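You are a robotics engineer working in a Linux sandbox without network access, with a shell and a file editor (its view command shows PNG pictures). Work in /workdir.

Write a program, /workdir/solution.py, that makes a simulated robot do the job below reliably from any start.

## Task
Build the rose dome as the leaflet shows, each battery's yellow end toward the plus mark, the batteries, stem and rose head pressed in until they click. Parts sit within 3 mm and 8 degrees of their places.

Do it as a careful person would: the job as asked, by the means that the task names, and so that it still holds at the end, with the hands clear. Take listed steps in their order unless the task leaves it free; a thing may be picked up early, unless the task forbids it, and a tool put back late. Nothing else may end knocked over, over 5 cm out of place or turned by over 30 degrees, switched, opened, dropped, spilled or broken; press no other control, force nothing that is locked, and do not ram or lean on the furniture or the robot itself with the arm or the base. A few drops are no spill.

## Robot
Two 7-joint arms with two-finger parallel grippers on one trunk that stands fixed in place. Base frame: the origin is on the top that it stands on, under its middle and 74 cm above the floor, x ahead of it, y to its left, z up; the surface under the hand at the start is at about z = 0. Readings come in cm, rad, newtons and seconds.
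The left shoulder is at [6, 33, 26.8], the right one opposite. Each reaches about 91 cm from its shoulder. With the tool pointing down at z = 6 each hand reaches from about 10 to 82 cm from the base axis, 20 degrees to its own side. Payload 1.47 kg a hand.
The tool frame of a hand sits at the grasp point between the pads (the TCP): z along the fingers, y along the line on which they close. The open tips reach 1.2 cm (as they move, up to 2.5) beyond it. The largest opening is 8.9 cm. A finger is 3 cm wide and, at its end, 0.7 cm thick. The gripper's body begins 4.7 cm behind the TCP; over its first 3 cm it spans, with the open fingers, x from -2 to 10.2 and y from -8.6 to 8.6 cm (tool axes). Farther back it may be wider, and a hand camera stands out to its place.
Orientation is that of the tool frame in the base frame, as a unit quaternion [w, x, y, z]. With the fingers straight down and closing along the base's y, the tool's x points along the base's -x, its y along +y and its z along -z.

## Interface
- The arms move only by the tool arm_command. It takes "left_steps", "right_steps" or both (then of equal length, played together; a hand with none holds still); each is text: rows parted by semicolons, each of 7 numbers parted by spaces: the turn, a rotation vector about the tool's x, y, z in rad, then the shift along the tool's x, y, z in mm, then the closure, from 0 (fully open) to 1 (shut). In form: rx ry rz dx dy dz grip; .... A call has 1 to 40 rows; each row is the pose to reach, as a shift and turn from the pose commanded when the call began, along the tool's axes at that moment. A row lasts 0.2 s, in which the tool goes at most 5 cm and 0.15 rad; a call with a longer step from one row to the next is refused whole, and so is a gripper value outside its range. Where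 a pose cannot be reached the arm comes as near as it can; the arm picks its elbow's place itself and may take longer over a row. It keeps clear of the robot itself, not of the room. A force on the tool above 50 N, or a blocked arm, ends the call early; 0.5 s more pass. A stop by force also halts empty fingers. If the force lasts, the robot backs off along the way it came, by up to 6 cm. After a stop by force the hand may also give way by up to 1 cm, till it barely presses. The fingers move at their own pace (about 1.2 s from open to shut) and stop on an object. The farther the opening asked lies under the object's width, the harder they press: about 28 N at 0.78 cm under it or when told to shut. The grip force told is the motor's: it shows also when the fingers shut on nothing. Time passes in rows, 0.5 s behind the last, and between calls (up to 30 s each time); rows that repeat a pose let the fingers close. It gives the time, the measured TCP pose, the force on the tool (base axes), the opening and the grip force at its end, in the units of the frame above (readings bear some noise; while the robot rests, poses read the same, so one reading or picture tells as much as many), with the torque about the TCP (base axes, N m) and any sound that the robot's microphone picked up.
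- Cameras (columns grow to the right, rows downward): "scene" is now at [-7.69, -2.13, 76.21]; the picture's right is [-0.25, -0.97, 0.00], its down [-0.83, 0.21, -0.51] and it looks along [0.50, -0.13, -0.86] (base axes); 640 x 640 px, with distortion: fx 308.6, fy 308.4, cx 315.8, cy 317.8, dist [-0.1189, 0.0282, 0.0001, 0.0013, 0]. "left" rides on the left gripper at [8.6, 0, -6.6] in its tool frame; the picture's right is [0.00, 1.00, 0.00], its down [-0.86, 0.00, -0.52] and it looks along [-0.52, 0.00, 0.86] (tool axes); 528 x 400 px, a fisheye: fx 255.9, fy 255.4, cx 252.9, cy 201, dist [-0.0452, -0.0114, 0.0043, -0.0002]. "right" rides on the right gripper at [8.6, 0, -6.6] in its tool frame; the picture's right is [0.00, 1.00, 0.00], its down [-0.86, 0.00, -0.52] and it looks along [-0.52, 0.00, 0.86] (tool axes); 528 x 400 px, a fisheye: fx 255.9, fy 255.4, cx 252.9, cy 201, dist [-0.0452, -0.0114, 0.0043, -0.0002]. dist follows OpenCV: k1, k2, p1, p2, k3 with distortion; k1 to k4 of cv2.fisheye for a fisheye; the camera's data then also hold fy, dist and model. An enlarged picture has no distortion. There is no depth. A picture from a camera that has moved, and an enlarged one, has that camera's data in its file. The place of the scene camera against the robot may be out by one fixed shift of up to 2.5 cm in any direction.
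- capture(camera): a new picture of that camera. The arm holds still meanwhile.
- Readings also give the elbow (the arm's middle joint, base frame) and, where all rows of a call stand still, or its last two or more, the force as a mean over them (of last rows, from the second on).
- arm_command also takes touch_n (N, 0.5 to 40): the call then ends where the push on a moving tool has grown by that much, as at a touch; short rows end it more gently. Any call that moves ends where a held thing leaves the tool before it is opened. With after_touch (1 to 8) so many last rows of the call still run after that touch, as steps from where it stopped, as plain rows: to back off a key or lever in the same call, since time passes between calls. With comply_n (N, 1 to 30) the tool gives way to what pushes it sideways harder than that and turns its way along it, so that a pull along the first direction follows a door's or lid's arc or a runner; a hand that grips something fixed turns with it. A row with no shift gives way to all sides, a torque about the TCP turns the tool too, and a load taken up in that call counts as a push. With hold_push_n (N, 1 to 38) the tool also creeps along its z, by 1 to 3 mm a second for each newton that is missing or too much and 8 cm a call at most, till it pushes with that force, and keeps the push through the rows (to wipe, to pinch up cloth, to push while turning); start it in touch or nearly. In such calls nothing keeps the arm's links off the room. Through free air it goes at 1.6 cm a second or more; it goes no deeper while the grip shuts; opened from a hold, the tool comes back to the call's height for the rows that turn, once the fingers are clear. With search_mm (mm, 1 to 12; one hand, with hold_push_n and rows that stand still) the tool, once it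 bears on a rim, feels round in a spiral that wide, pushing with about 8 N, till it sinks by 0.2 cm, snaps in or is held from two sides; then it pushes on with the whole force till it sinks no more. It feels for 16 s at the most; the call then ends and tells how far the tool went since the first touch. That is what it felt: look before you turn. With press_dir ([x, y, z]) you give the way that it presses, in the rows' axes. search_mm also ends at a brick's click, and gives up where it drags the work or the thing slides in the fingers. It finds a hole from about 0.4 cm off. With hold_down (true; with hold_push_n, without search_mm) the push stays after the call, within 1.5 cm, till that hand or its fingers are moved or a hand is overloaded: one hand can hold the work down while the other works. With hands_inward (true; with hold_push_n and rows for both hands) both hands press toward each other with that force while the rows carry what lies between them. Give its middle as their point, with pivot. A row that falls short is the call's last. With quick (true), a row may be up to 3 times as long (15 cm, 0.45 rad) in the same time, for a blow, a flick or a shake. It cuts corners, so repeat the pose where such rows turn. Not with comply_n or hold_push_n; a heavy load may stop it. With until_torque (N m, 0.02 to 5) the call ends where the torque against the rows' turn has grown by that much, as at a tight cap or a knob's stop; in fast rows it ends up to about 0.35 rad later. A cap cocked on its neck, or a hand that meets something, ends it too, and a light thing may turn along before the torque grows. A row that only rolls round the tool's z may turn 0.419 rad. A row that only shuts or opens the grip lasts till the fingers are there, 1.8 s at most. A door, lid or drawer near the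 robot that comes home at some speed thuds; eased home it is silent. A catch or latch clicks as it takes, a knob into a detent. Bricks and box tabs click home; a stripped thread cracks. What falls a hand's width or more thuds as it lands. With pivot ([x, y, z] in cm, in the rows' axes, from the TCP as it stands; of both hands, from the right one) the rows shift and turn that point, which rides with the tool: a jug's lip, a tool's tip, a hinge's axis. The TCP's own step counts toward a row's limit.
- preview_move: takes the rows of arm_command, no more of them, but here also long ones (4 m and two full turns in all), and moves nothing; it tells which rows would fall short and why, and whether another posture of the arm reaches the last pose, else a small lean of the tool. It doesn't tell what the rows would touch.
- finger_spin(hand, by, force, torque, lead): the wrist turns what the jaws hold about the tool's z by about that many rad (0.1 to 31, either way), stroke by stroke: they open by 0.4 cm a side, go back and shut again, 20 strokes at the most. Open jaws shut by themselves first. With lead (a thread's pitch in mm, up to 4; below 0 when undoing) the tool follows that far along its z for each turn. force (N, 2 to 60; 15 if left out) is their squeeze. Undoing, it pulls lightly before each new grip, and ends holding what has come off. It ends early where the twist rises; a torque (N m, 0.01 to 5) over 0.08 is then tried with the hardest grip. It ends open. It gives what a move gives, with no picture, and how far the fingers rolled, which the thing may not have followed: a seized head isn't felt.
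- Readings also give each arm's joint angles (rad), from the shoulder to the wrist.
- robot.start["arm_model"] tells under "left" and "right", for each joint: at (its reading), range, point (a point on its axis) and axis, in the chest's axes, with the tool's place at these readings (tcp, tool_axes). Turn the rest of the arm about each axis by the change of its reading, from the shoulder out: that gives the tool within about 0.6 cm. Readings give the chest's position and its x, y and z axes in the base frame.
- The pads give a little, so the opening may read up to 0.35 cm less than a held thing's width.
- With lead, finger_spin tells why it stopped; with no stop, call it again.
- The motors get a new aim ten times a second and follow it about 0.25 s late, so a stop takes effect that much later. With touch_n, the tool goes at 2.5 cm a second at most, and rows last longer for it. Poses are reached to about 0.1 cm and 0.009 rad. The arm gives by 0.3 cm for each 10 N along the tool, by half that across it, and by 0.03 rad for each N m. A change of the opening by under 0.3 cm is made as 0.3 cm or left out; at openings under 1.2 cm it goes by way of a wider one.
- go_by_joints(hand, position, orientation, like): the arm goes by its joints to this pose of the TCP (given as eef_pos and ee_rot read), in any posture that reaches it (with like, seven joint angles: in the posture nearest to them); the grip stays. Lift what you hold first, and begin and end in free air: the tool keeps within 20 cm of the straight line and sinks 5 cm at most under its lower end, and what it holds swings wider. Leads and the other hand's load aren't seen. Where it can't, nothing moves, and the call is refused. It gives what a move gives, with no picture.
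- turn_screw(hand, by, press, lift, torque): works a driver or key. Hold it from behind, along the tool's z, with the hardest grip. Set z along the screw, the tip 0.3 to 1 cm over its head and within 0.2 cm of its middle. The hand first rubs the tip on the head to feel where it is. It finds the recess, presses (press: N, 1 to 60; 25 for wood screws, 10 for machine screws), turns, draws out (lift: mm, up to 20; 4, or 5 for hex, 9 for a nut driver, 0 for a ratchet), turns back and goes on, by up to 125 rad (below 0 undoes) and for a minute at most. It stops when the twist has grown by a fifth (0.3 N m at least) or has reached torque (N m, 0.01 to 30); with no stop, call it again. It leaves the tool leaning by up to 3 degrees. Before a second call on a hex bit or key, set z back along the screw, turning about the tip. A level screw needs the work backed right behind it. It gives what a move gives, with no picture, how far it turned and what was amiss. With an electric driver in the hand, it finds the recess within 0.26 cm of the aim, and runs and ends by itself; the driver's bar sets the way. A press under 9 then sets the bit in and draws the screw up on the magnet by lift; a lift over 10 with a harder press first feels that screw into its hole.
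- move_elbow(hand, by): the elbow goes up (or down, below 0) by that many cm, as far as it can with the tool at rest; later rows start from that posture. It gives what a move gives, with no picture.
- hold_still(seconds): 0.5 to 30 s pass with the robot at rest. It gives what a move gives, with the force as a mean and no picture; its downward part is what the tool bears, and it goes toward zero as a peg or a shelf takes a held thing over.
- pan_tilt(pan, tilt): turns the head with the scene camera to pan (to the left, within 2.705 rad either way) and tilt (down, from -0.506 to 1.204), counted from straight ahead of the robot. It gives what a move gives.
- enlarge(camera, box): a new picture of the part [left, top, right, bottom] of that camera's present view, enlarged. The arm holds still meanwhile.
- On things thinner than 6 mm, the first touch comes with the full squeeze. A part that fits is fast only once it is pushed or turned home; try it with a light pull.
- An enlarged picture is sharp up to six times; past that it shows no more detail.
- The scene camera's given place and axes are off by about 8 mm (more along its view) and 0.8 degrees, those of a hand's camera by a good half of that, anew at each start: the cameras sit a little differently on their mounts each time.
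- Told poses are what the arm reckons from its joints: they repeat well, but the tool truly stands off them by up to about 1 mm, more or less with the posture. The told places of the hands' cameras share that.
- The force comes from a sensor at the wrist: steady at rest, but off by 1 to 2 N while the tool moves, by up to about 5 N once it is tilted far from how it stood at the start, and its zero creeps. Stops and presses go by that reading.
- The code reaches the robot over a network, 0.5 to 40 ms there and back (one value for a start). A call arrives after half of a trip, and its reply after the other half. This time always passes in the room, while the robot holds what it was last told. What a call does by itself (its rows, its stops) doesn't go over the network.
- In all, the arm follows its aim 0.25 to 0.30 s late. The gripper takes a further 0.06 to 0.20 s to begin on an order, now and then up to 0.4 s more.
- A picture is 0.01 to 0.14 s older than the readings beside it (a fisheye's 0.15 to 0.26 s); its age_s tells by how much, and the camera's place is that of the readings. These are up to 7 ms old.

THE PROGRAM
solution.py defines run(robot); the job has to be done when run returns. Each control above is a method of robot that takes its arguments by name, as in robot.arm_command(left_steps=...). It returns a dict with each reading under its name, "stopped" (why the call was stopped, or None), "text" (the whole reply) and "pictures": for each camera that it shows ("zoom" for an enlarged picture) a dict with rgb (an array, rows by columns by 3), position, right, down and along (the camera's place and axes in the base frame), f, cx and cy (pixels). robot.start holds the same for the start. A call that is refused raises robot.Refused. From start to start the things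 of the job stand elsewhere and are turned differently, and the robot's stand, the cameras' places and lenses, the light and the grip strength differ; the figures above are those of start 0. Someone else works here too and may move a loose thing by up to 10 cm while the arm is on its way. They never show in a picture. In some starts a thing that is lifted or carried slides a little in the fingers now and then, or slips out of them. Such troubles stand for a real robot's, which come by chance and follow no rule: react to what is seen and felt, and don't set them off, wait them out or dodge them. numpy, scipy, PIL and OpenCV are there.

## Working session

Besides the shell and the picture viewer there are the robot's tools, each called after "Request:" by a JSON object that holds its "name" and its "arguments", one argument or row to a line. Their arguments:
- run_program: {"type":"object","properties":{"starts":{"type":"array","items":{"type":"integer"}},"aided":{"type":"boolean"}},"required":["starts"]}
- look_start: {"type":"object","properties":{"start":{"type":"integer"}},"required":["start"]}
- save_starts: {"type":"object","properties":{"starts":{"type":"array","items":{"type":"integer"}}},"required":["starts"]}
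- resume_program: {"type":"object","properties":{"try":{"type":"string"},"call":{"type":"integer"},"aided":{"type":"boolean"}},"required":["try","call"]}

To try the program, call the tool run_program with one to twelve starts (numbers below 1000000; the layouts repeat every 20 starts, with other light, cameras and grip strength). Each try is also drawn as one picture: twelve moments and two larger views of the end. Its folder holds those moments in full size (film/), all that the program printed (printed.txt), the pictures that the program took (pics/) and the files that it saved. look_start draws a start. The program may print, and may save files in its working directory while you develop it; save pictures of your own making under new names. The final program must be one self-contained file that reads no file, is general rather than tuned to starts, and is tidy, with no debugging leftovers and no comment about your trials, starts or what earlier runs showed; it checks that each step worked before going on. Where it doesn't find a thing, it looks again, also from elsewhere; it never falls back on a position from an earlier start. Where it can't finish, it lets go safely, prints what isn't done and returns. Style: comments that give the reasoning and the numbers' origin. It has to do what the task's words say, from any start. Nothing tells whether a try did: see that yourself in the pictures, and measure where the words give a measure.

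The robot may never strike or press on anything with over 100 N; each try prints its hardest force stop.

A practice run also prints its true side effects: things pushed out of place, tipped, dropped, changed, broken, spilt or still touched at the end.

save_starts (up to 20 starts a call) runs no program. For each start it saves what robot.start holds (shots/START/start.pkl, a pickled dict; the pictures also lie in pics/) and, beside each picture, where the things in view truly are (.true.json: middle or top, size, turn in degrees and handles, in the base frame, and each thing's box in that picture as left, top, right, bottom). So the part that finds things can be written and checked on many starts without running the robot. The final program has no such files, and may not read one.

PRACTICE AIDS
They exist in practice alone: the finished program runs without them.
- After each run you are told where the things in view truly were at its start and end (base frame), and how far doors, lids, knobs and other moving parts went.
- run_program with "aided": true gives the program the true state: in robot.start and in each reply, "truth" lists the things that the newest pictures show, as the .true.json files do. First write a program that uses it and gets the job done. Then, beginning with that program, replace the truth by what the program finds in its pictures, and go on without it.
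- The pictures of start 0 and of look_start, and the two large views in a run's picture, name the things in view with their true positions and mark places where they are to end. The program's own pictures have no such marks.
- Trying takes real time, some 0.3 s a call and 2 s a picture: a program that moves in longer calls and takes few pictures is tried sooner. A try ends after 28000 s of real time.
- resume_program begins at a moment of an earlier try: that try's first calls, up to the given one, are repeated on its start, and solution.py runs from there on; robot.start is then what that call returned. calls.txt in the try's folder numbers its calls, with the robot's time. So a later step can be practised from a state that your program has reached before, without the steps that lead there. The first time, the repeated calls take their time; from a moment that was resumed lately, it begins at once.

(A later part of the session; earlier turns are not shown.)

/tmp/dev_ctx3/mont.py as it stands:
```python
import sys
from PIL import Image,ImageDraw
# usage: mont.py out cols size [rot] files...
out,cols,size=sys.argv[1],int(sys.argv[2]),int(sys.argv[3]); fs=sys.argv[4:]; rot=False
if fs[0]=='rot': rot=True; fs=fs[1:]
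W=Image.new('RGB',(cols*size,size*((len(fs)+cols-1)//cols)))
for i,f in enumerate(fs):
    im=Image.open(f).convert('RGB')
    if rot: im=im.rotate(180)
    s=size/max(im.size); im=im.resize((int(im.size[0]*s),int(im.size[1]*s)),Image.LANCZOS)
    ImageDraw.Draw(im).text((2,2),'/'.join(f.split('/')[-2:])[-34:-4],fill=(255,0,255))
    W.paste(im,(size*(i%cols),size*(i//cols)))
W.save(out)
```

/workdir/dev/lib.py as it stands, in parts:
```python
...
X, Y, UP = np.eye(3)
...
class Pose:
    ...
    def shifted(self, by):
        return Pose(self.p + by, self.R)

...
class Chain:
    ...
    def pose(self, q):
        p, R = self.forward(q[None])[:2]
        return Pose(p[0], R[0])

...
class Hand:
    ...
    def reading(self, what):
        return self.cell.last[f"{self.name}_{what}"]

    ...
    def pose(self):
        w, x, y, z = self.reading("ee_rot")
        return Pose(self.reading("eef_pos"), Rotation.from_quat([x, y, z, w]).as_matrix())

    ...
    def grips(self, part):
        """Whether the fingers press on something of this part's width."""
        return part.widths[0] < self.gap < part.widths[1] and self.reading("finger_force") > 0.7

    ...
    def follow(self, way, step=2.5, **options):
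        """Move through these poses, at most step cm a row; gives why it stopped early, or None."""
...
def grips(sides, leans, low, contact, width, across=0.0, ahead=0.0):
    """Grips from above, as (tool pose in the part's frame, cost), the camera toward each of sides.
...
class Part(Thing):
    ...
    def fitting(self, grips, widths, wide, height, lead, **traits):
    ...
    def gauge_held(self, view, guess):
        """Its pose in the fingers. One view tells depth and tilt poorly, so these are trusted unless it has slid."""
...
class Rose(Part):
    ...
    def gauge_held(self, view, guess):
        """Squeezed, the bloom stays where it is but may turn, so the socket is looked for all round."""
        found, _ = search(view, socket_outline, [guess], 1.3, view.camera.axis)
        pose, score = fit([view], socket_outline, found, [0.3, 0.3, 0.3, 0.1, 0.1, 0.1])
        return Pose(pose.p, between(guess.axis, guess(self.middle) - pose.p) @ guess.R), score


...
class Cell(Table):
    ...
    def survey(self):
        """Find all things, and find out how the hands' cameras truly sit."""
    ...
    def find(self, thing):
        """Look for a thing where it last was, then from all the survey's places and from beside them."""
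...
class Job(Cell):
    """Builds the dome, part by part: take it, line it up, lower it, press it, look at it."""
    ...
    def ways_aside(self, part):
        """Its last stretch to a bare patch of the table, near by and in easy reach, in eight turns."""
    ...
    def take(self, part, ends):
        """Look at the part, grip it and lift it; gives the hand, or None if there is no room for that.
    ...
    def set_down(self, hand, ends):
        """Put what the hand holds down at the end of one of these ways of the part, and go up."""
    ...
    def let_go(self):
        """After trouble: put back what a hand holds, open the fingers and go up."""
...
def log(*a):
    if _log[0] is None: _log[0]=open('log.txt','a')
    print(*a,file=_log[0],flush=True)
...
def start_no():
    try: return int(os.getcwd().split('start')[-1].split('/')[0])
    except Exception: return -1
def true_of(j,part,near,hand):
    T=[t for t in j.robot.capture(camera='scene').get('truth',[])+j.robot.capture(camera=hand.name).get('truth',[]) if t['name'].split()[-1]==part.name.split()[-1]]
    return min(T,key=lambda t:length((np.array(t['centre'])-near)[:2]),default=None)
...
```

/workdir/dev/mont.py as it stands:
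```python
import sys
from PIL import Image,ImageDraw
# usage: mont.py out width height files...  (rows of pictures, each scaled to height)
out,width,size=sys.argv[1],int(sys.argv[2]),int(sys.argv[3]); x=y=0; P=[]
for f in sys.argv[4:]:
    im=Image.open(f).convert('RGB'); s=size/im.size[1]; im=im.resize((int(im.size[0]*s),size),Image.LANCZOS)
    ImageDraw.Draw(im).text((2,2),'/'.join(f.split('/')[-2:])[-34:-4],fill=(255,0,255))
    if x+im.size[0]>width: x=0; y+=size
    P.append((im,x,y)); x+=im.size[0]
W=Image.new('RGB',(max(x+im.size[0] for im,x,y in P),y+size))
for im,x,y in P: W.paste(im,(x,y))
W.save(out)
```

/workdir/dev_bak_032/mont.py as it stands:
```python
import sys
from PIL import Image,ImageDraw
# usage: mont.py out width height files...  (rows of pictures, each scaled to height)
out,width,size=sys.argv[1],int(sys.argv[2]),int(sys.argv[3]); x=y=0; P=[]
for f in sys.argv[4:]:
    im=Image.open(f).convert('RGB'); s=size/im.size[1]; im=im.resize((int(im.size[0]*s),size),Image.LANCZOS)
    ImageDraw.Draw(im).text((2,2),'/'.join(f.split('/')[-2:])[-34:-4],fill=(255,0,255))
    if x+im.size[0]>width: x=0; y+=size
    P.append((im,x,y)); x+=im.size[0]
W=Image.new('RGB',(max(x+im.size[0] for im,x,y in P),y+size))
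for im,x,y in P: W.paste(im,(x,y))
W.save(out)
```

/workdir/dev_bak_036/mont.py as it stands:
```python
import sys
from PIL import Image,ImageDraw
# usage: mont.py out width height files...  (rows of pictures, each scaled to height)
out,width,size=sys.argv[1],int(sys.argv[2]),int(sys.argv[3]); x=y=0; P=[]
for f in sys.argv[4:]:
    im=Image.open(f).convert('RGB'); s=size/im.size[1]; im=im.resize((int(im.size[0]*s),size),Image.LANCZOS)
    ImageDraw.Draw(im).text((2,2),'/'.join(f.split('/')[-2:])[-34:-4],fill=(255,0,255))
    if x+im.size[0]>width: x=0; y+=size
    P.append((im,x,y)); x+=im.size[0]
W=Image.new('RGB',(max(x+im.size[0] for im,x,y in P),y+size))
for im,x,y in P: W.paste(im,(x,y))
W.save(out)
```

View /tmp/m.png

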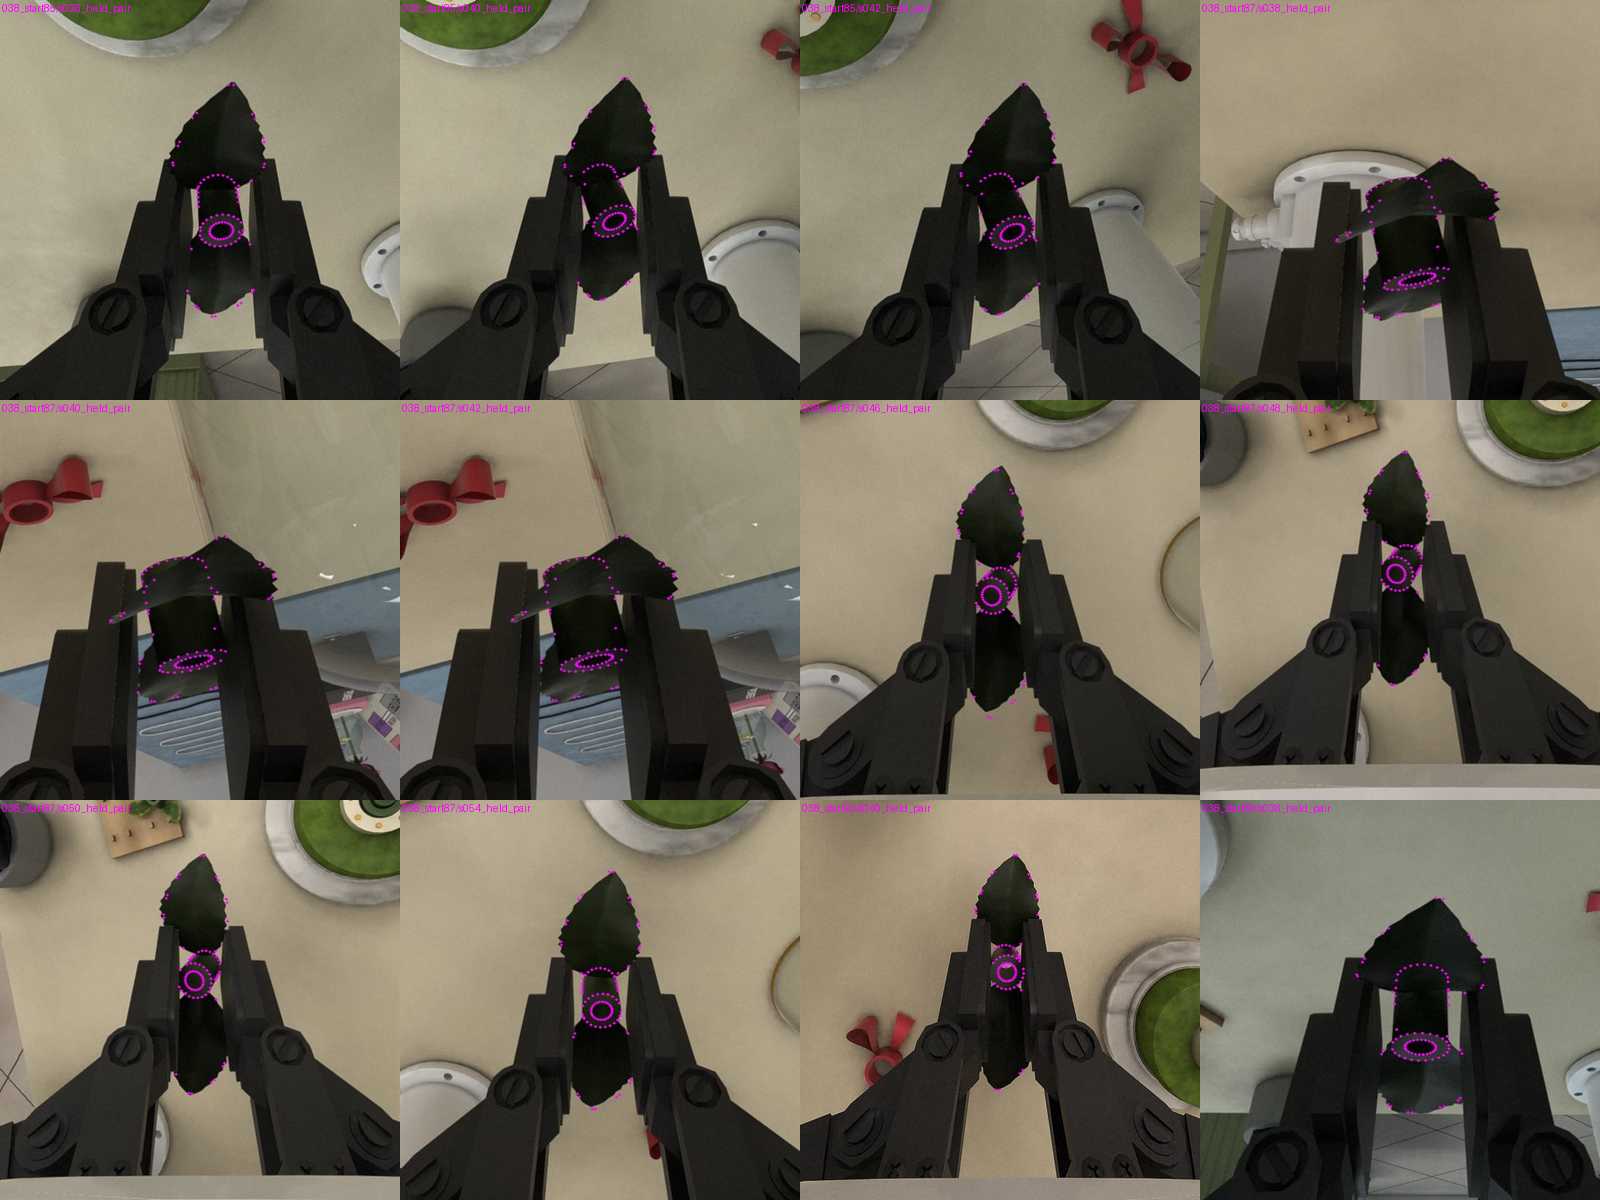

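```bash
cd /workdir; cat dev/lib.py > solution.py; cat >> solution.py <<'E'

def run(robot):
    j=Job(robot); j.survey(); pair,bow=j.parts[5],j.parts[10]
    def trial(part,tag):
        try:
            log('=====',tag,part.name,0)
            hand=j.take(part,j.ways_aside)
            if not hand: return log('none')
            g=[hand.gap]; F=[hand.reading('finger_force')]
            for d in (4*UP,5*X,-5*X,-4*UP):
                hand.follow([hand.aim.shifted(d)],step=3); g.append(hand.gap); F.append(hand.reading('finger_force'))
            j.gauge_held(hand); t=true_of(j,part,hand.pose.p,hand); log('RES',tag,g,F,t and (t['tilt'],t['yaw'],t['centre']),np.degrees((hand.pose*hand.held).yaw).round(1),np.degrees((hand.pose*hand.held).tilt).round(1),np.degrees(j.origin.yaw).round(1))
            j.set_down(hand,[[j.origin.shifted(6*UP),j.origin]]+j.ways_aside(part))
        except Trouble as e:
            log('TROUBLE',e); j.let_go()
            if part.pose is None: j.find(part)
    for lean,low in ((0,1.38),(0,1.25),(.22,1.15),(-.22,1.15),(.42,.9),(-.42,.9),(.6,.7),(-.6,.7)):
        pair.fitting(grips([0,np.pi],[lean],low,low+.4,1.3),(1.1,2.8),2.7,6.8,5.7,green=True); trial(pair,f'{lean}/{low}')
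    for sq in (2.55,2.4,2.2,1.9,2.4):
        bow.squeeze=sq; bow.widths=(1.0,3.1); bow.tries*=0; trial(bow,str(sq))
E
```

```text
(no output)
```

Request:
{"name": "run_program", "arguments": {
  "starts": [93,85],
  "aided": true
}}

```text
start 93: the program ran to its end; ended at 522 s after 408 calls; force stops 0; side effects: none; picture: runs/039_start93/film.png
truly, at the start (base frame, cm): marble dome base middle [36.9, -10.9, 3.2], turned 173.0 degrees; moss cover middle [11.8, -13.3, 2.0], turned 29.0 degrees; light ring middle [55.3, 23.8, 0.6], turned 51.0 degrees; large leaf pair middle [24.6, 38.0, 0.9], turned 131.0 degrees; small leaf trio middle [30.1, 26.6, 1.9], turned -60.0 degrees; sepal star middle [63.7, 31.2, 0.6], turned 20.0 degrees; clear dome middle [56.5, -32.5, 10.4], turned 104.0 degrees; satin bow middle [37.5, -38.4, 1.4], turned 18.0 degrees; battery middle [23.2, -9.9, 0.7], turned -36.0 degrees; battery middle [26.3, 6.6, 0.7], turned -41.0 degrees; rose stem middle [43.6, 41.2, 5.1], turned -101.0 degrees; silk rose head middle [50.3, 13.3, 2.0], turned 109.0 degrees; battery rest middle [28.3, 14.5, 0.6], turned -90.0 degrees; leaflet middle [66.6, -2.3, 13.3], turned -92.0 degrees; peg board middle [38.0, 33.7, 1.4], turned -101.0 degrees
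truly, at the end (base frame, cm): marble dome base middle [36.9, -10.9, 3.2], turned 173.0 degrees; moss cover middle [11.8, -13.3, 2.0], turned 29.0 degrees; light ring middle [55.3, 23.8, 0.6], turned 51.0 degrees; large leaf pair middle [22.5, 50.0, 0.9], turned -86.0 degrees; small leaf trio middle [30.1, 26.6, 1.9], turned -60.0 degrees; sepal star middle [63.7, 31.2, 0.6], turned 20.0 degrees; clear dome middle [56.5, -32.5, 10.4], turned 104.0 degrees; satin bow middle [39.1, -39.1, 1.4], turned 2.0 degrees; battery middle [23.2, -9.9, 0.7], turned -36.0 degrees; battery middle [26.3, 6.6, 0.7], turned -41.0 degrees; rose stem middle [43.6, 41.2, 5.1], turned -101.0 degrees; silk rose head middle [50.3, 13.3, 2.0], turned 109.0 degrees

start 85: the program crashed; ended at 302 s after 229 calls; force stops 1, the hardest at 55 N; side effects: none; picture: runs/039_start85/film.png
truly, at the start (base frame, cm): marble dome base middle [38.6, -12.0, 3.2], turned -7.0 degrees; moss cover middle [20.1, -19.7, 2.0], turned -148.0 degrees; light ring middle [22.4, -0.5, 0.6], turned -76.0 degrees; large leaf pair middle [30.7, 30.4, 0.9], turned 85.0 degrees; small leaf trio middle [44.0, 38.1, 1.9], turned -176.0 degrees; sepal star middle [8.4, 14.2, 0.6], turned 98.0 degrees; clear dome middle [44.5, -35.6, 10.4], turned 102.0 degrees; satin bow middle [28.9, -34.9, 1.4], turned -120.0 degrees; battery middle [40.7, 4.4, 0.7], turned 104.0 degrees; battery middle [11.7, -0.9, 0.7], turned 143.0 degrees; rose stem middle [48.3, 42.4, 5.1], turned -87.0 degrees; silk rose head middle [21.6, 15.7, 3.2], turned -121.0 degrees; leaflet middle [60.7, -2.0, 13.3], turned -90.0 degrees; battery rest middle [22.1, 15.6, 0.6], turned -86.0 degrees; peg board middle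 [44.7, 33.7, 1.4], turned -87.0 degrees
truly, at the end (base frame, cm): marble dome base middle [38.6, -12.0, 3.2], turned -7.0 degrees; moss cover middle [20.1, -19.7, 2.0], turned -148.0 degrees; light ring middle [22.4, -0.5, 0.6], turned -76.0 degrees; large leaf pair middle [29.9, 31.0, 1.0], turned 83.0 degrees; small leaf trio middle [44.0, 38.1, 1.9], turned -176.0 degrees; sepal star middle [8.4, 14.2, 0.6], turned 98.0 degrees; clear dome middle [44.5, -35.6, 10.4], turned 102.0 degrees; satin bow middle [28.9, -34.9, 1.4], turned -120.0 degrees; battery middle [40.7, 4.4, 0.7], turned 104.0 degrees; battery middle [11.7, -0.9, 0.7], turned 143.0 degrees; rose stem middle [48.3, 42.4, 5.1], turned -87.0 degrees; silk rose head middle [21.6, 15.7, 3.2], turned -121.0 degrees
Traceback (most recent call last):
  File "solution.py", line 2262, in trial
    hand=j.take(part,j.ways_aside)
  File "solution.py", line 1908, in take
    hand.glide(over, hover, step=1.2)
    ~~~~~~~~~~^^^^^^^^^^^^^^^^^^^^^^^
  File "solution.py", line 507, in glide
    stopped = self.follow(list(way), **options)
  File "solution.py", line 496, in follow
    stopped = self.send(poses[i:i + 40], **options)
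  File "solution.py", line 481, in send
    self.cell.note(self.robot.arm_command(**{f"{self.name}_steps": ";".join(rows)}, **options))
    ~~~~~~~~~~~~~~^^^^^^^^^^^^^^^^^^^^^^^^^^^^^^^^^^^^^^^^^^^^^^^^^^^^^^^^^^^^^^^^^^^^^^^^^^^^^
  File "solution.py", line 1566, in note
    raise Lost(part, "has slipped out of the fingers")
<run_path>.Lost: the leaf pair has slipped out of the fingers

During handling of the above exception, another exception occurred:

Traceback (most recent call last):
  File "solution.py", line 2273, in run
    pair.fitting(grips([0,np.pi],[lean],low,low+.4,1.3),(1.1,2.8),2.7,6.8,5.7,green=True); trial(pair,f'{lean}/{low}')
                                                                                           ~~~~~^^^^^^^^^^^^^^^^^^^^^^
  File "solution.py", line 2271, in trial
    if part.pose is None: j.find(part)
                          ~~~~~~^^^^^^
  File "solution.py", line 1626, in find
    raise Trouble(f"the {thing.name} is nowhere to be seen")
<run_path>.Trouble: the leaf pair is nowhere to be seen
```

```bash
cd /workdir; for s in 93 85; do echo "## $s"; sed -n '/=====/,$p' runs/039_start$s/log.txt | grep -E "^(=====|gauge|closed|held|RES|SLIP|STOP|TROUBLE|none|lowered)" | cut -c1-190; done
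```

```text
## 93
===== 0/1.38 leaf pair 0
none
===== 0/1.25 leaf pair 0
none
===== 0.22/1.15 leaf pair 0
gauge [24.57 38.01 -0.1 ] moved [-0.02  0.04 -0.1 ] yaw 131.1 tilt 0.0 score 0.69
closed 1.36 28.1 off [0.   0.   0.02] F [-0.5  0.1 -0.2]
held [-0.05  0.04  0.  ] [-0.66 -0.03 -4.51] score 0.68 gap 1.36
RES 0.22/1.15 [1.36, 1.36, 1.36, 1.36, 1.36] [28.3, 28.6, 27.9, 28.0, 27.9] (0, 136.0, [25.3, 37.0, 8.1]) 135.7 0.3 131.1
lowered [ 0.06  0.05 -0.02] F [0.3 0.1 0.4] M [-0.02, -0.04, 0.01] 1.36 3
===== -0.22/1.15 leaf pair 0
gauge [22.56 50.07 -0.03] moved [ 0.    0.04 -0.03] yaw -138.5 tilt 0.0 score 0.67
closed 1.36 28.0 off [0.03 0.01 0.04] F [-0.5  0.1  0.5]
held [-0.04 -0.06  0.  ] [ 0.31  0.57 -0.25] score 0.55 gap 1.36
RES -0.22/1.15 [1.36, 1.36, 1.36, 1.36, 1.36] [28.1, 28.1, 27.4, 27.6, 28.2] (0, -139.0, [23.4, 50.8, 8.0]) -138.2 0.6 -138.5
lowered [-0.02  0.03 -0.03] F [-0.3 -0.2  0.9] M [0.0, -0.03, 0.01] 1.36 3
===== 0.42/0.9 leaf pair 0
gauge [22.5  50.05 -0.02] moved [-0.02 -0.04 -0.02] yaw -139.5 tilt 0.0 score 0.62
closed 1.36 27.8 off [-0.   -0.03  0.02] F [-0.5 -0.1  0.1]
held [-0.01  0.07  0.01] [0.11 0.08 0.15] score 0.64 gap 1.36
RES 0.42/0.9 [1.36, 1.36, 1.36, 1.36, 1.36] [27.8, 27.7, 27.5, 28.1, 27.9] (0, -140.0, [24.2, 51.4, 7.7]) -139.7 0.2 -139.5
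lowered [-0.04 -0.06 -0.03] F [0.2 0.1 1.2] M [-0.01, -0.03, 0.01] 1.36 3
===== -0.42/0.9 leaf pair 0
gauge [22.5  50.02 -0.07] moved [ 0.06  0.03 -0.07] yaw -139.5 tilt 0.0 score 0.63
closed 1.36 27.7 off [-0.02 -0.   -0.07] F [-0.3  0.  -0.1]
held [-0.05 -0.04  0.  ] [-0.    0.32 -0.07] score 0.38 gap 1.36
RES -0.42/0.9 [1.36, 1.36, 1.36, 1.36, 1.36] [27.8, 27.8, 27.8, 27.8, 27.8] (0, -140.0, [24.2, 51.4, 7.8]) -139.4 0.3 -139.5
lowered [-0.03 -0.01 -0.02] F [ 0.2 -0.1  0.3] M [-0.02, 0.01, 0.01] 1.36 3
===== 0.6/0.7 leaf pair 0
gauge [22.35 49.9  -0.04] moved [-0.11 -0.09 -0.04] yaw -139.8 tilt 0.0 score 0.66
closed 1.36 27.5 off [-0.01 -0.01  0.02] F [-0.2  0.3  0.2]
held [-0.16  0.05  0.14] [ 5.89 -6.47  6.87] score 0.46 gap 1.36
RES 0.6/0.7 [1.36, 1.36, 1.36, 1.36, 1.36] [27.5, 28.1, 27.5, 28.3, 27.8] (0, -140.0, [24.7, 51.8, 7.3]) -148.8 6.5 -139.8
lowered [-0.03 -0.01 -0.03] F [-0.2  0.1 -0.3] M [-0.01, -0.04, 0.03] 1.36 3
===== -0.6/0.7 leaf pair 0
gauge [22.63 50.2  -0.1 ] moved [ 0.16  0.2  -0.1 ] yaw -130.9 tilt 0.0 score 0.72
closed 1.36 28.1 off [ 0.02 -0.01 -0.04] F [-0.5  0.2  0.2]
held [-0.11 -0.07  0.  ] [-0.03 -0.93 -0.25] score 0.34 gap 1.36
RES -0.6/0.7 [1.36, 1.36, 1.36, 1.36, 1.36] [27.5, 27.4, 27.8, 27.4, 27.6] (0, -131.0, [24.6, 52.4, 7.3]) -130.7 0.9 -130.9
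lowered [ 0.01 -0.02 -0.1 ] F [ 0.1 -0.4  0.9] M [0.05, 0.0, 0.01] 1.36 3
===== 2.55 bow 0
gauge [ 37.38 -38.47  -0.08] moved [-0.04 -0.04 -0.08] yaw 18.5 tilt 0.0 score 0.73
closed 2.68 5.3 off [-0.   -0.02 -0.02] F [ 0.3 -0.2  0.6]
held [-0.08  0.03  0.  ] [ 0.03  0.29 -0.8 ] score 0.32 gap 2.6
RES 2.55 [2.6, 2.6, 2.6, 2.6, 2.6] [2.4, 1.7, 2.1, 2.1, 2.0] (0, 18.0, [37.5, -38.5, 8.6]) 19.3 0.3 18.5
lowered [ 0.01  0.02 -0.05] F [-0.1 -0.2  0.2] M [0.07, 0.03, 0.0] 2.6 3
===== 2.4 bow 0
gauge [ 37.44 -38.55  -0.09] moved [-0.2  -0.1  -0.09] yaw 16.4 tilt 0.0 score 0.76
closed 2.49 5.5 off [-0.02 -0.   -0.01] F [ 0.2 -0.2  0.8]
held [-0.31 -0.   -0.01] [ 6.29  0.28 -0.61] score 0.40 gap 2.49
RES 2.4 [2.49, 2.49, 2.49, 2.49, 2.49] [3.5, 3.7, 3.2, 3.5, 3.2] (0, 15.0, [37.5, -38.6, 8.6]) 17.0 6.3 16.4
lowered [-0.01 -0.    0.14] F [-0.5 -0.3  0.8] M [0.07, 0.03, 0.01] 2.49 3
===== 2.2 bow 0
gauge [ 37.75 -38.65  -0.01] moved [-0.16 -0.11 -0.01] yaw 14.6 tilt 0.0 score 0.75
closed 2.31 6.0 off [-0.01 -0.05 -0.04] F [ 0.4 -0.2  0.7]
held [-0.07  0.09  0.  ] [ 0.15  0.72 -1.9 ] score 0.36 gap 2.31
RES 2.2 [2.31, 2.31, 2.31, 2.31, 2.31] [5.4, 5.1, 5.3, 5.3, 5.1] (0, 14.0, [37.8, -38.7, 8.6]) 16.5 0.7 14.6
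lowered [ 0.01 -0.04 -0.04] F [-0.1  0.  -0.2] M [0.07, 0.03, -0.01] 2.31 3
===== 1.9 bow 0
gauge [ 37.82 -38.72  -0.07] moved [-0.19 -0.03 -0.07] yaw 9.4 tilt 0.0 score 0.78
closed 2.2 10.5 off [-0.01 -0.01  0.05] F [ 0.4 -0.2  1.2]
SLIP bow [ 38.92 -39.03  10.97] 1.8 0.0 stopped in row 2 (right hand): the held thing left the tool; the commanded pose is now the measured one
TROUBLE the bow has slipped out of the fingers
===== 2.4 bow 0
gauge [ 38.4  -39.03  -0.04] moved [-0.02 -0.05 -0.04] yaw 4.5 tilt 0.0 score 0.77
closed 2.49 5.1 off [ 0.    0.02 -0.01] F [ 0.4 -0.1  1. ]
SLIP bow [ 39.37 -39.47   6.85] 2.4 0.0 stopped in row 7 (right hand): the held thing left the tool; the commanded pose is now the measured one
TROUBLE the bow has slipped out of the fingers
## 85
===== 0/1.38 leaf pair 0
gauge [30.76 30.48 -0.1 ] moved [ 0.    0.09 -0.1 ] yaw 84.9 tilt 0.0 score 0.69
closed 1.35 27.9 off [0.07 0.04 0.09] F [0.2 0.1 2.7]
held [-0.09 -0.04  0.01] [-0.21  2.23  6.48] score 0.64 gap 1.35
RES 0/1.38 [1.35, 1.35, 1.35, 1.35, 1.35] [27.6, 28.2, 28.3, 27.9, 27.8] (2, 79.0, [30.7, 30.5, 8.0]) 78.5 2.3 84.9
lowered [-0.04 -0.04  0.02] F [-0.2 -0.1  0.7] M [0.0, -0.06, 0.0] 1.35 3
===== 0/1.25 leaf pair 0
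gauge [30.77 30.44 -0.04] moved [ 0.05  0.01 -0.04] yaw 84.3 tilt 0.0 score 0.69
STOP [30.91 30.44  4.05] [30.77 30.44  3.7 ] [ 1.09 -0.69 -1.25  2.94 -1.04  0.78 -0.86] [0.13] stopped in row 1 (left hand): the force on the tool passed its limit at 55 N (the readings are
closed 1.35 28.0 off [ 0.14 -0.    0.35] F [-2.   0.  11.1]
SLIP leaf pair [30.48 30.47  2.42] 0.0 20.4 stopped in row 4 (left hand): the held thing left the tool; the commanded pose is now the measured one
TROUBLE the leaf pair has slipped out of the fingers
```

```bash
cd /workdir; cat dev/lib.py > solution.py; cat >> solution.py <<'E'

def run(robot):
    j=Job(robot); j.survey(); pair,bow=j.parts[5],j.parts[10]
    def trial(part,tag):
        try:
            log('=====',tag,part.name,0)
            hand=j.take(part,j.ways_aside)
            if not hand: return log('none')
            g=[hand.gap]; F=[hand.reading('finger_force')]
            for d in (4*UP,5*X,-5*X,-4*UP):
                hand.follow([hand.aim.shifted(d)],step=3); g.append(hand.gap); F.append(hand.reading('finger_force'))
            j.gauge_held(hand); t=true_of(j,part,hand.pose.p,hand); log('RES',tag,g,F,t and (t['tilt'],t['yaw'],t['centre']),np.degrees((hand.pose*hand.held).yaw).round(1),np.degrees((hand.pose*hand.held).tilt).round(1),np.degrees(j.origin.yaw).round(1))
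            j.set_down(hand,[[j.origin.shifted(6*UP),j.origin]]+j.ways_aside(part))
        except Trouble as e:
            log('TROUBLE',e); j.let_go()
            try:
                if part.pose is None: j.find(part)
            except Trouble: return
    for r,low,turn in ((3.6,.7,0),(-3.6,.7,0),(3.1,.7,0),(4.2,.3,0),(3.6,.1,np.radians(-48))):
        if bow.pose is None: break
        bow.fitting(grips([turn,turn+np.pi],[0],low,low+.4,1.5,ahead=r),(.15,3.5),3.8,19.6,2.8,squeeze=0); trial(bow,f'{r}/{low}')
E
```

```text
(no output)
```

Request:
{"name": "run_program", "arguments": {
  "starts": [93],
  "aided": true
}}

```text
start 93: the program ran to its end; ended at 306 s after 227 calls; force stops 0; side effects: none; picture: runs/040_start93/film.png
truly, at the start (base frame, cm): marble dome base middle [36.9, -10.9, 3.2], turned 173.0 degrees; moss cover middle [11.8, -13.3, 2.0], turned 29.0 degrees; light ring middle [55.3, 23.8, 0.6], turned 51.0 degrees; large leaf pair middle [24.6, 38.0, 0.9], turned 131.0 degrees; small leaf trio middle [30.1, 26.6, 1.9], turned -60.0 degrees; sepal star middle [63.7, 31.2, 0.6], turned 20.0 degrees; clear dome middle [56.5, -32.5, 10.4], turned 104.0 degrees; satin bow middle [37.5, -38.4, 1.4], turned 18.0 degrees; battery middle [23.2, -9.9, 0.7], turned -36.0 degrees; battery middle [26.3, 6.6, 0.7], turned -41.0 degrees; rose stem middle [43.6, 41.2, 5.1], turned -101.0 degrees; silk rose head middle [50.3, 13.3, 2.0], turned 109.0 degrees; battery rest middle [28.3, 14.5, 0.6], turned -90.0 degrees; leaflet middle [66.6, -2.3, 13.3], turned -92.0 degrees; peg board middle [38.0, 33.7, 1.4], turned -101.0 degrees
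truly, at the end (base frame, cm): marble dome base middle [36.9, -10.9, 3.2], turned 173.0 degrees; moss cover middle [11.8, -13.3, 2.0], turned 29.0 degrees; light ring middle [55.3, 23.8, 0.6], turned 51.0 degrees; large leaf pair middle [24.6, 38.0, 0.9], turned 131.0 degrees; small leaf trio middle [30.1, 26.6, 1.9], turned -60.0 degrees; sepal star middle [63.7, 31.2, 0.6], turned 20.0 degrees; clear dome middle [56.5, -32.5, 10.4], turned 104.0 degrees; satin bow middle [34.6, -34.6, 1.4], turned 113.0 degrees; battery middle [23.2, -9.9, 0.7], turned -36.0 degrees; battery middle [26.3, 6.6, 0.7], turned -41.0 degrees; rose stem middle [43.6, 41.2, 5.1], turned -101.0 degrees; silk rose head middle [50.3, 13.3, 2.0], turned 109.0 degrees
```

```bash
cd /workdir; sed -n '/=====/,$p' runs/040_start93/log.txt | grep -E "^(=====|gauge|closed|held|RES|SLIP|STOP|TROUBLE|none|lowered)" | cut -c1-190;  python3 dev/mont.py /tmp/m.png 1600 400 $(ls runs/040_start93/s*held_bow.jpg)
```

```text
===== 3.6/0.7 bow 0
gauge [ 37.44 -38.5   -0.04] moved [ 0.01 -0.03 -0.04] yaw 18.7 tilt 0.0 score 0.72
closed 1.12 27.7 off [0.01 0.02 0.05] F [0.2 0.1 0.3]
held [-0.09 -0.29  0.05] [ 0.95 -8.18 -7.67] score 0.20 gap 1.12
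RES 3.6/0.7 [1.12, 1.12, 1.12, 1.12, 1.12] [27.8, 27.6, 28.1, 28.2, 27.8] (0, 20.0, [37.5, -38.5, 8.6]) 18.7 0.3 18.7
SLIP bow [ 34.98 -37.5    2.05] 0.0 21.4 stopped in row 10 (right hand): the held thing left the tool; the commanded pose is now the measured one
TROUBLE the bow has slipped out of the fingers
===== -3.6/0.7 bow 0
gauge [ 34.47 -36.48  -0.  ] moved [-0.01 -0.01 -0.  ] yaw 109.9 tilt 0.0 score 0.64
closed 1.17 27.5 off [-0.01  0.03  0.02] F [0.5 0.1 0.3]
SLIP bow [ 34.46 -36.45   7.24] 0.0 22.0 stopped in row 7 (right hand): the held thing left the tool; the commanded pose is now the measured one
TROUBLE the bow has slipped out of the fingers
===== 3.1/0.7 bow 0
gauge [ 34.04 -34.95  -0.08] moved [ 0.07 -0.03 -0.08] yaw 111.6 tilt 0.0 score 0.84
closed 1.21 27.6 off [ 0.03 -0.01  0.03] F [ 0.   0.3 -0.1]
held [-0.14 -0.12  0.06] [ 5.22 -7.05 -7.93] score 0.24 gap 1.12
RES 3.1/0.7 [1.12, 1.12, 1.12, 1.12, 1.12] [28.0, 28.1, 27.7, 28.2, 27.5] (0, 111.0, [31.5, -34.8, 8.6]) 111.7 0.0 111.6
lowered [ 0.    0.03 -0.02] F [ 0.1 -0.1  0.9] M [-0.08, 0.01, 0.0] 1.12 3
===== 4.2/0.3 bow 0
gauge [ 35.13 -34.84  -0.03] moved [-0.14  0.14 -0.03] yaw 106.9 tilt 0.0 score 0.82
closed 1.12 27.5 off [0.02 0.01 0.11] F [0.7 0.6 1.7]
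held [ 0.18 -0.   -0.04] [10.77  7.68 -7.98] score 0.27 gap 1.12
RES 4.2/0.3 [1.12, 1.12, 1.12, 1.12, 1.12] [27.4, 28.0, 27.7, 27.9, 28.2] (1, 104.0, [33.6, -35.0, 8.5]) 106.8 0.1 106.9
lowered [-0.03  0.02 -0.03] F [ 0.1 -0.2  0.5] M [-0.02, -0.01, 0.01] 1.12 3
===== 3.6/0.1 bow 0
gauge [ 34.25 -35.09  -0.07] moved [-0.09  0.23 -0.07] yaw 96.6 tilt 0.0 score 0.78
TROUBLE the fingers met something on their way down
```

```bash
cd /workdir; python3 dev/mont.py /tmp/m.png 1600 530 $(ls runs/040_start93/v*held_bow0.png); ls runs/040_start93/pics | tail -12
```

```text
229_zoom.json
229_zoom.png
231_scene.json
231_scene.png
232_left.json
232_left.png
240_zoom.json
240_zoom.png
250_zoom.json
250_zoom.png
253_zoom.json
253_zoom.png
```

View /tmp/m.png

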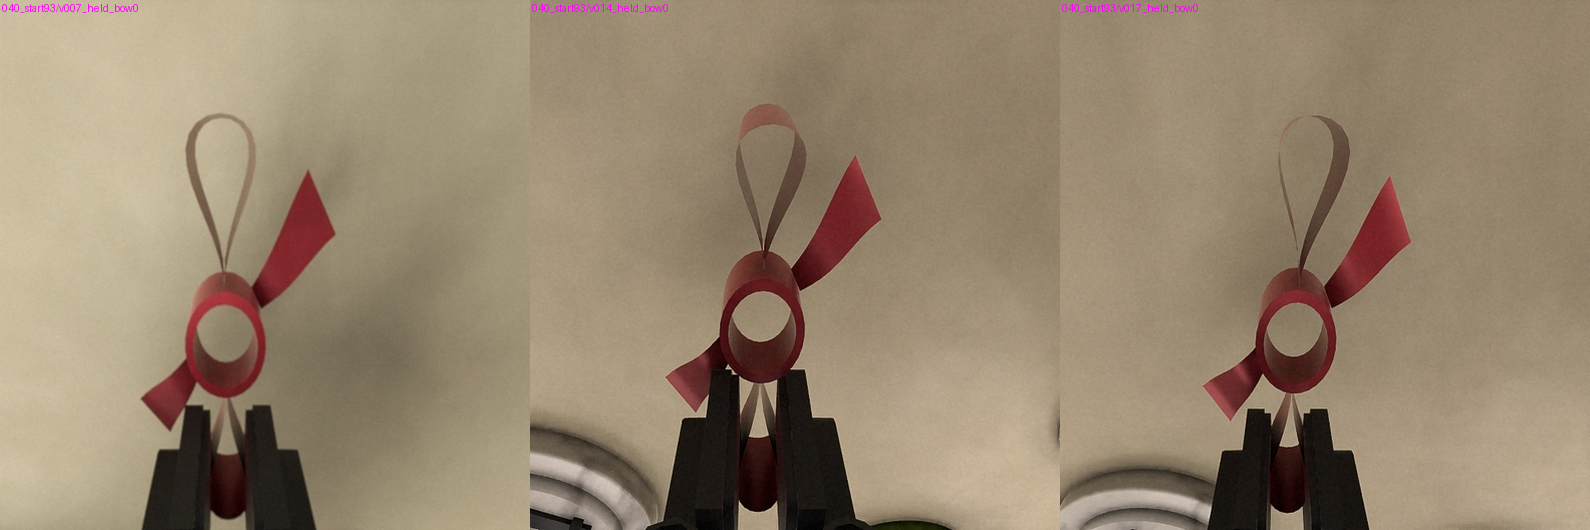

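```bash
cd /workdir; cat dev/lib.py > solution.py; cat >> solution.py <<'E'

def run(robot):
    j=Job(robot); j.survey(); bow=j.parts[10]; n=start_no()
    for k in range(9):
        sq=(2.7,2.5,2.3)[(k+n)%3]
        if bow.pose is None: break
        bow.squeeze=sq; bow.widths=(1.0,3.1); bow.tries*=0; g=[]
        try:
            log('=====',sq,bow.name,0)
            hand=j.take(bow,j.ways_aside)
            if not hand: log('none'); break
            for d in (6*UP,8*UP,-14*UP):
                hand.follow([hand.aim.shifted(d)],step=3.5); g.append((hand.gap,hand.reading('finger_force')))
            j.gauge_held(hand); log('RES',sq,g)
            j.set_down(hand,[[j.origin.shifted(6*UP),j.origin]])
        except Trouble as e:
            log('TROUBLE',e,g)
            try:
                j.let_go()
                if bow.pose is None: j.find(bow)
            except Trouble: return
E
```

```text
(no output)
```

Request:
{"name": "run_program", "arguments": {
  "starts": [93,113,87,88,90],
  "aided": true
}}

```text
start 93: the program ran to its end; ended at 419 s after 309 calls; force stops 0; side effects: none; picture: runs/041_start93/film.png
truly, at the start (base frame, cm): marble dome base middle [36.9, -10.9, 3.2], turned 173.0 degrees; moss cover middle [11.8, -13.3, 2.0], turned 29.0 degrees; light ring middle [55.3, 23.8, 0.6], turned 51.0 degrees; large leaf pair middle [24.6, 38.0, 0.9], turned 131.0 degrees; small leaf trio middle [30.1, 26.6, 1.9], turned -60.0 degrees; sepal star middle [63.7, 31.2, 0.6], turned 20.0 degrees; clear dome middle [56.5, -32.5, 10.4], turned 104.0 degrees; satin bow middle [37.5, -38.4, 1.4], turned 18.0 degrees; battery middle [23.2, -9.9, 0.7], turned -36.0 degrees; battery middle [26.3, 6.6, 0.7], turned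 -41.0 degrees; rose stem middle [43.6, 41.2, 5.1], turned -101.0 degrees; silk rose head middle [50.3, 13.3, 2.0], turned 109.0 degrees; battery rest middle [28.3, 14.5, 0.6], turned -90.0 degrees; leaflet middle [66.6, -2.3, 13.3], turned -92.0 degrees; peg board middle [38.0, 33.7, 1.4], turned -101.0 degrees
truly, at the end (base frame, cm): marble dome base middle [36.9, -10.9, 3.2], turned 173.0 degrees; moss cover middle [11.8, -13.3, 2.0], turned 29.0 degrees; light ring middle [55.3, 23.8, 0.6], turned 51.0 degrees; large leaf pair middle [24.6, 38.0, 0.9], turned 131.0 degrees; small leaf trio middle [30.1, 26.6, 1.9], turned -60.0 degrees; sepal star middle [63.7, 31.2, 0.6], turned 20.0 degrees; clear dome middle [56.5, -32.5, 10.4], turned 104.0 degrees; satin bow middle [37.7, -38.6, 1.4], turned -1.0 degrees; battery middle [23.2, -9.9, 0.7], turned -36.0 degrees; battery middle [26.3, 6.6, 0.7], turned -41.0 degrees; rose stem middle [43.6, 41.2, 5.1], turned -101.0 degrees; silk rose head middle [50.3, 13.3, 2.0], turned 109.0 degrees

start 113: the program ran to its end; ended at 305 s after 231 calls; force stops 0; side effects: rd bow is still touched; picture: runs/041_start113/film.png
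truly, at the start (base frame, cm): marble dome base middle [36.9, -10.9, 3.2], turned 173.0 degrees; moss cover middle [11.8, -13.3, 2.0], turned 29.0 degrees; light ring middle [55.3, 23.8, 0.6], turned 51.0 degrees; large leaf pair middle [24.6, 38.0, 0.9], turned 131.0 degrees; small leaf trio middle [30.1, 26.6, 1.9], turned -60.0 degrees; sepal star middle [63.7, 31.2, 0.6], turned 20.0 degrees; clear dome middle [56.5, -32.5, 10.4], turned 104.0 degrees; satin bow middle [37.5, -38.4, 1.4], turned 18.0 degrees; battery middle [23.2, -9.9, 0.7], turned -36.0 degrees; battery middle [26.3, 6.6, 0.7], turned -41.0 degrees; rose stem middle [43.6, 41.2, 5.1], turned -101.0 degrees; silk rose head middle [50.3, 13.3, 2.0], turned 109.0 degrees; battery rest middle [28.3, 14.5, 0.6], turned -90.0 degrees; leaflet middle [66.6, -2.3, 13.3], turned -92.0 degrees; peg board middle [38.0, 33.7, 1.4], turned -101.0 degrees
truly, at the end (base frame, cm): marble dome base middle [36.9, -10.9, 3.2], turned 173.0 degrees; moss cover middle [11.8, -13.3, 2.0], turned 29.0 degrees; light ring middle [55.3, 23.8, 0.6], turned 51.0 degrees; large leaf pair middle [24.6, 38.0, 0.9], turned 131.0 degrees; small leaf trio middle [30.1, 26.6, 1.9], turned -60.0 degrees; sepal star middle [63.7, 31.2, 0.6], turned 20.0 degrees; clear dome middle [56.5, -32.5, 10.4], turned 104.0 degrees; satin bow middle [44.2, -41.1, 8.9], turned -3.0 degrees; battery middle [23.2, -9.9, 0.7], turned -36.0 degrees; battery middle [26.3, 6.6, 0.7], turned -41.0 degrees; rose stem middle [43.6, 41.2, 5.1], turned -101.0 degrees; silk rose head middle [50.3, 13.3, 2.0], turned 109.0 degrees; floral foam block middle [73.0, -50.8, 5.5], turned -99.0 degrees; floral foam block middle [73.8, -60.0, 5.5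], turned -86.0 degrees; leaflet middle [66.6, -2.3, 13.3], turned -92.0 degrees

start 87: the program ran to its end; ended at 381 s after 289 calls; force stops 0; side effects: none; picture: runs/041_start87/film.png
truly, at the start (base frame, cm): marble dome base middle [35.3, -5.9, 3.2], turned -105.0 degrees; moss cover middle [24.0, -24.3, 2.0], turned 170.0 degrees; light ring middle [49.3, -14.1, 0.6], turned -114.0 degrees; large leaf pair middle [37.8, 35.4, 1.9], turned 38.0 degrees; small leaf trio middle [19.1, 0.2, 1.7], turned 66.0 degrees; sepal star middle [32.6, 11.4, 0.6], turned 79.0 degrees; clear dome middle [46.1, -28.0, 10.4], turned -1.0 degrees; satin bow middle [29.9, -40.0, 1.4], turned -153.0 degrees; battery middle [35.4, -21.6, 0.7], turned -40.0 degrees; battery middle [61.9, 25.4, 0.7], turned 120.0 degrees; rose stem middle [47.8, 34.0, 5.1], turned -90.0 degrees; silk rose head middle [23.4, 20.9, 2.0], turned -109.0 degrees; peg board middle [43.8, 25.5, 1.4], turned -90.0 degrees; leaflet middle [66.3, -3.3, 13.3], turned -87.0 degrees; battery rest middle [16.1, -0.3, 0.6], turned -87.0 degrees
truly, at the end (base frame, cm): marble dome base middle [35.3, -5.9, 3.2], turned -105.0 degrees; moss cover middle [24.0, -24.3, 2.0], turned 170.0 degrees; light ring middle [49.3, -14.1, 0.6], turned -114.0 degrees; large leaf pair middle [37.8, 35.4, 1.9], turned 38.0 degrees; small leaf trio middle [19.1, 0.2, 1.7], turned 66.0 degrees; sepal star middle [32.6, 11.4, 0.6], turned 79.0 degrees; clear dome middle [46.1, -28.0, 10.4], turned -1.0 degrees; satin bow middle [36.4, -40.8, 1.4], turned -175.0 degrees; battery middle [35.4, -21.6, 0.7], turned -40.0 degrees; battery middle [61.9, 25.4, 0.7], turned 120.0 degrees; rose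 stem middle [47.8, 34.0, 5.1], turned -90.0 degrees; silk rose head middle [23.4, 20.9, 2.0], turned -109.0 degrees

start 88: the program ran to its end; ended at 418 s after 296 calls; force stops 0; side effects: none; picture: runs/041_start88/film.png
truly, at the start (base frame, cm): marble dome base middle [37.1, 5.6, 3.2], turned 0.0 degrees; moss cover middle [15.7, -17.6, 2.0], turned 173.0 degrees; light ring middle [31.1, 31.8, 0.6], turned -12.0 degrees; large leaf pair middle [28.6, 39.5, 0.9], turned -180.0 degrees; small leaf trio middle [50.3, 33.0, 1.9], turned 12.0 degrees; sepal star middle [28.0, 19.5, 0.6], turned -150.0 degrees; clear dome middle [47.0, -32.9, 10.4], turned 84.0 degrees; satin bow middle [30.9, -27.7, 1.4], turned -34.0 degrees; battery middle [22.7, -2.4, 0.7], turned 111.0 degrees; battery middle [26.7, 25.3, 0.7], turned -167.0 degrees; rose stem middle [50.0, 43.4, 5.1], turned -95.0 degrees; silk rose head middle [8.7, 12.0, 2.0], turned 88.0 degrees; peg board middle [45.2, 35.4, 1.4], turned -95.0 degrees; leaflet middle [58.4, 0.0, 13.3], turned -90.0 degrees; battery rest middle [16.8, 9.5, 0.6], turned -60.0 degrees
truly, at the end (base frame, cm): marble dome base middle [37.1, 5.6, 3.2], turned 0.0 degrees; moss cover middle [15.7, -17.6, 2.0], turned 173.0 degrees; light ring middle [31.1, 31.8, 0.6], turned -12.0 degrees; large leaf pair middle [28.6, 39.5, 0.9], turned -180.0 degrees; small leaf trio middle [50.3, 33.0, 1.9], turned 12.0 degrees; sepal star middle [28.0, 19.5, 0.6], turned -150.0 degrees; clear dome middle [47.0, -32.9, 10.4], turned 84.0 degrees; satin bow middle [31.7, -35.0, 1.4], turned -60.0 degrees; battery middle [22.7, -2.4, 0.7], turned 111.0 degrees; battery middle [26.7, 25.3, 0.7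], turned -167.0 degrees; rose stem middle [50.0, 43.4, 5.1], turned -95.0 degrees; silk rose head middle [8.7, 12.0, 2.0], turned 88.0 degrees

start 90: the program ran to its end; ended at 440 s after 315 calls; force stops 0; side effects: rd bow is still touched; picture: runs/041_start90/film.png
truly, at the start (base frame, cm): marble dome base middle [37.1, 13.6, 3.2], turned -106.0 degrees; moss cover middle [16.8, -0.2, 2.0], turned -3.0 degrees; light ring middle [35.1, -9.7, 0.6], turned -62.0 degrees; large leaf pair middle [57.6, 51.3, 0.9], turned -13.0 degrees; small leaf trio middle [33.0, 31.5, 0.9], turned -119.0 degrees; sepal star middle [18.2, 40.2, 0.6], turned -160.0 degrees; clear dome middle [48.1, -19.8, 10.4], turned -3.0 degrees; satin bow middle [15.0, -15.0, 1.4], turned 32.0 degrees; battery middle [22.6, 11.3, 0.7], turned -82.0 degrees; battery middle [50.9, 21.7, 0.7], turned -110.0 degrees; rose stem middle [47.8, 54.0, 5.1], turned -90.0 degrees; silk rose head middle [57.6, 45.3, 2.0], turned 78.0 degrees; peg board middle [43.8, 45.5, 1.4], turned -90.0 degrees; battery rest middle [28.3, 29.5, 0.6], turned -90.0 degrees; leaflet middle [66.6, 10.2, 13.3], turned -87.0 degrees
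truly, at the end (base frame, cm): marble dome base middle [37.1, 13.6, 3.2], turned -106.0 degrees; moss cover middle [16.8, -0.2, 2.0], turned -3.0 degrees; light ring middle [35.1, -9.7, 0.6], turned -62.0 degrees; large leaf pair middle [57.6, 51.3, 0.9], turned -13.0 degrees; small leaf trio middle [33.0, 31.5, 0.9], turned -119.0 degrees; sepal star middle [18.2, 40.2, 0.6], turned -160.0 degrees; clear dome middle [48.1, -19.8, 10.4], turned -3.0 degrees; satin bow middle [8.4, -8.8, 9.5], turned 4.0 degrees; battery middle [22.6, 11.3, 0.7], turned -82.0 degrees; battery middle [50.9, 21.7, 0.7], turned -110.0 degrees; rose stem middle [47.8, 54.0, 5.1], turned -90.0 degrees; silk rose head middle [57.6, 45.3, 2.0], turned 78.0 degrees; battery rest middle [28.3, 29.5, 0.6], turned -90.0 degrees
```

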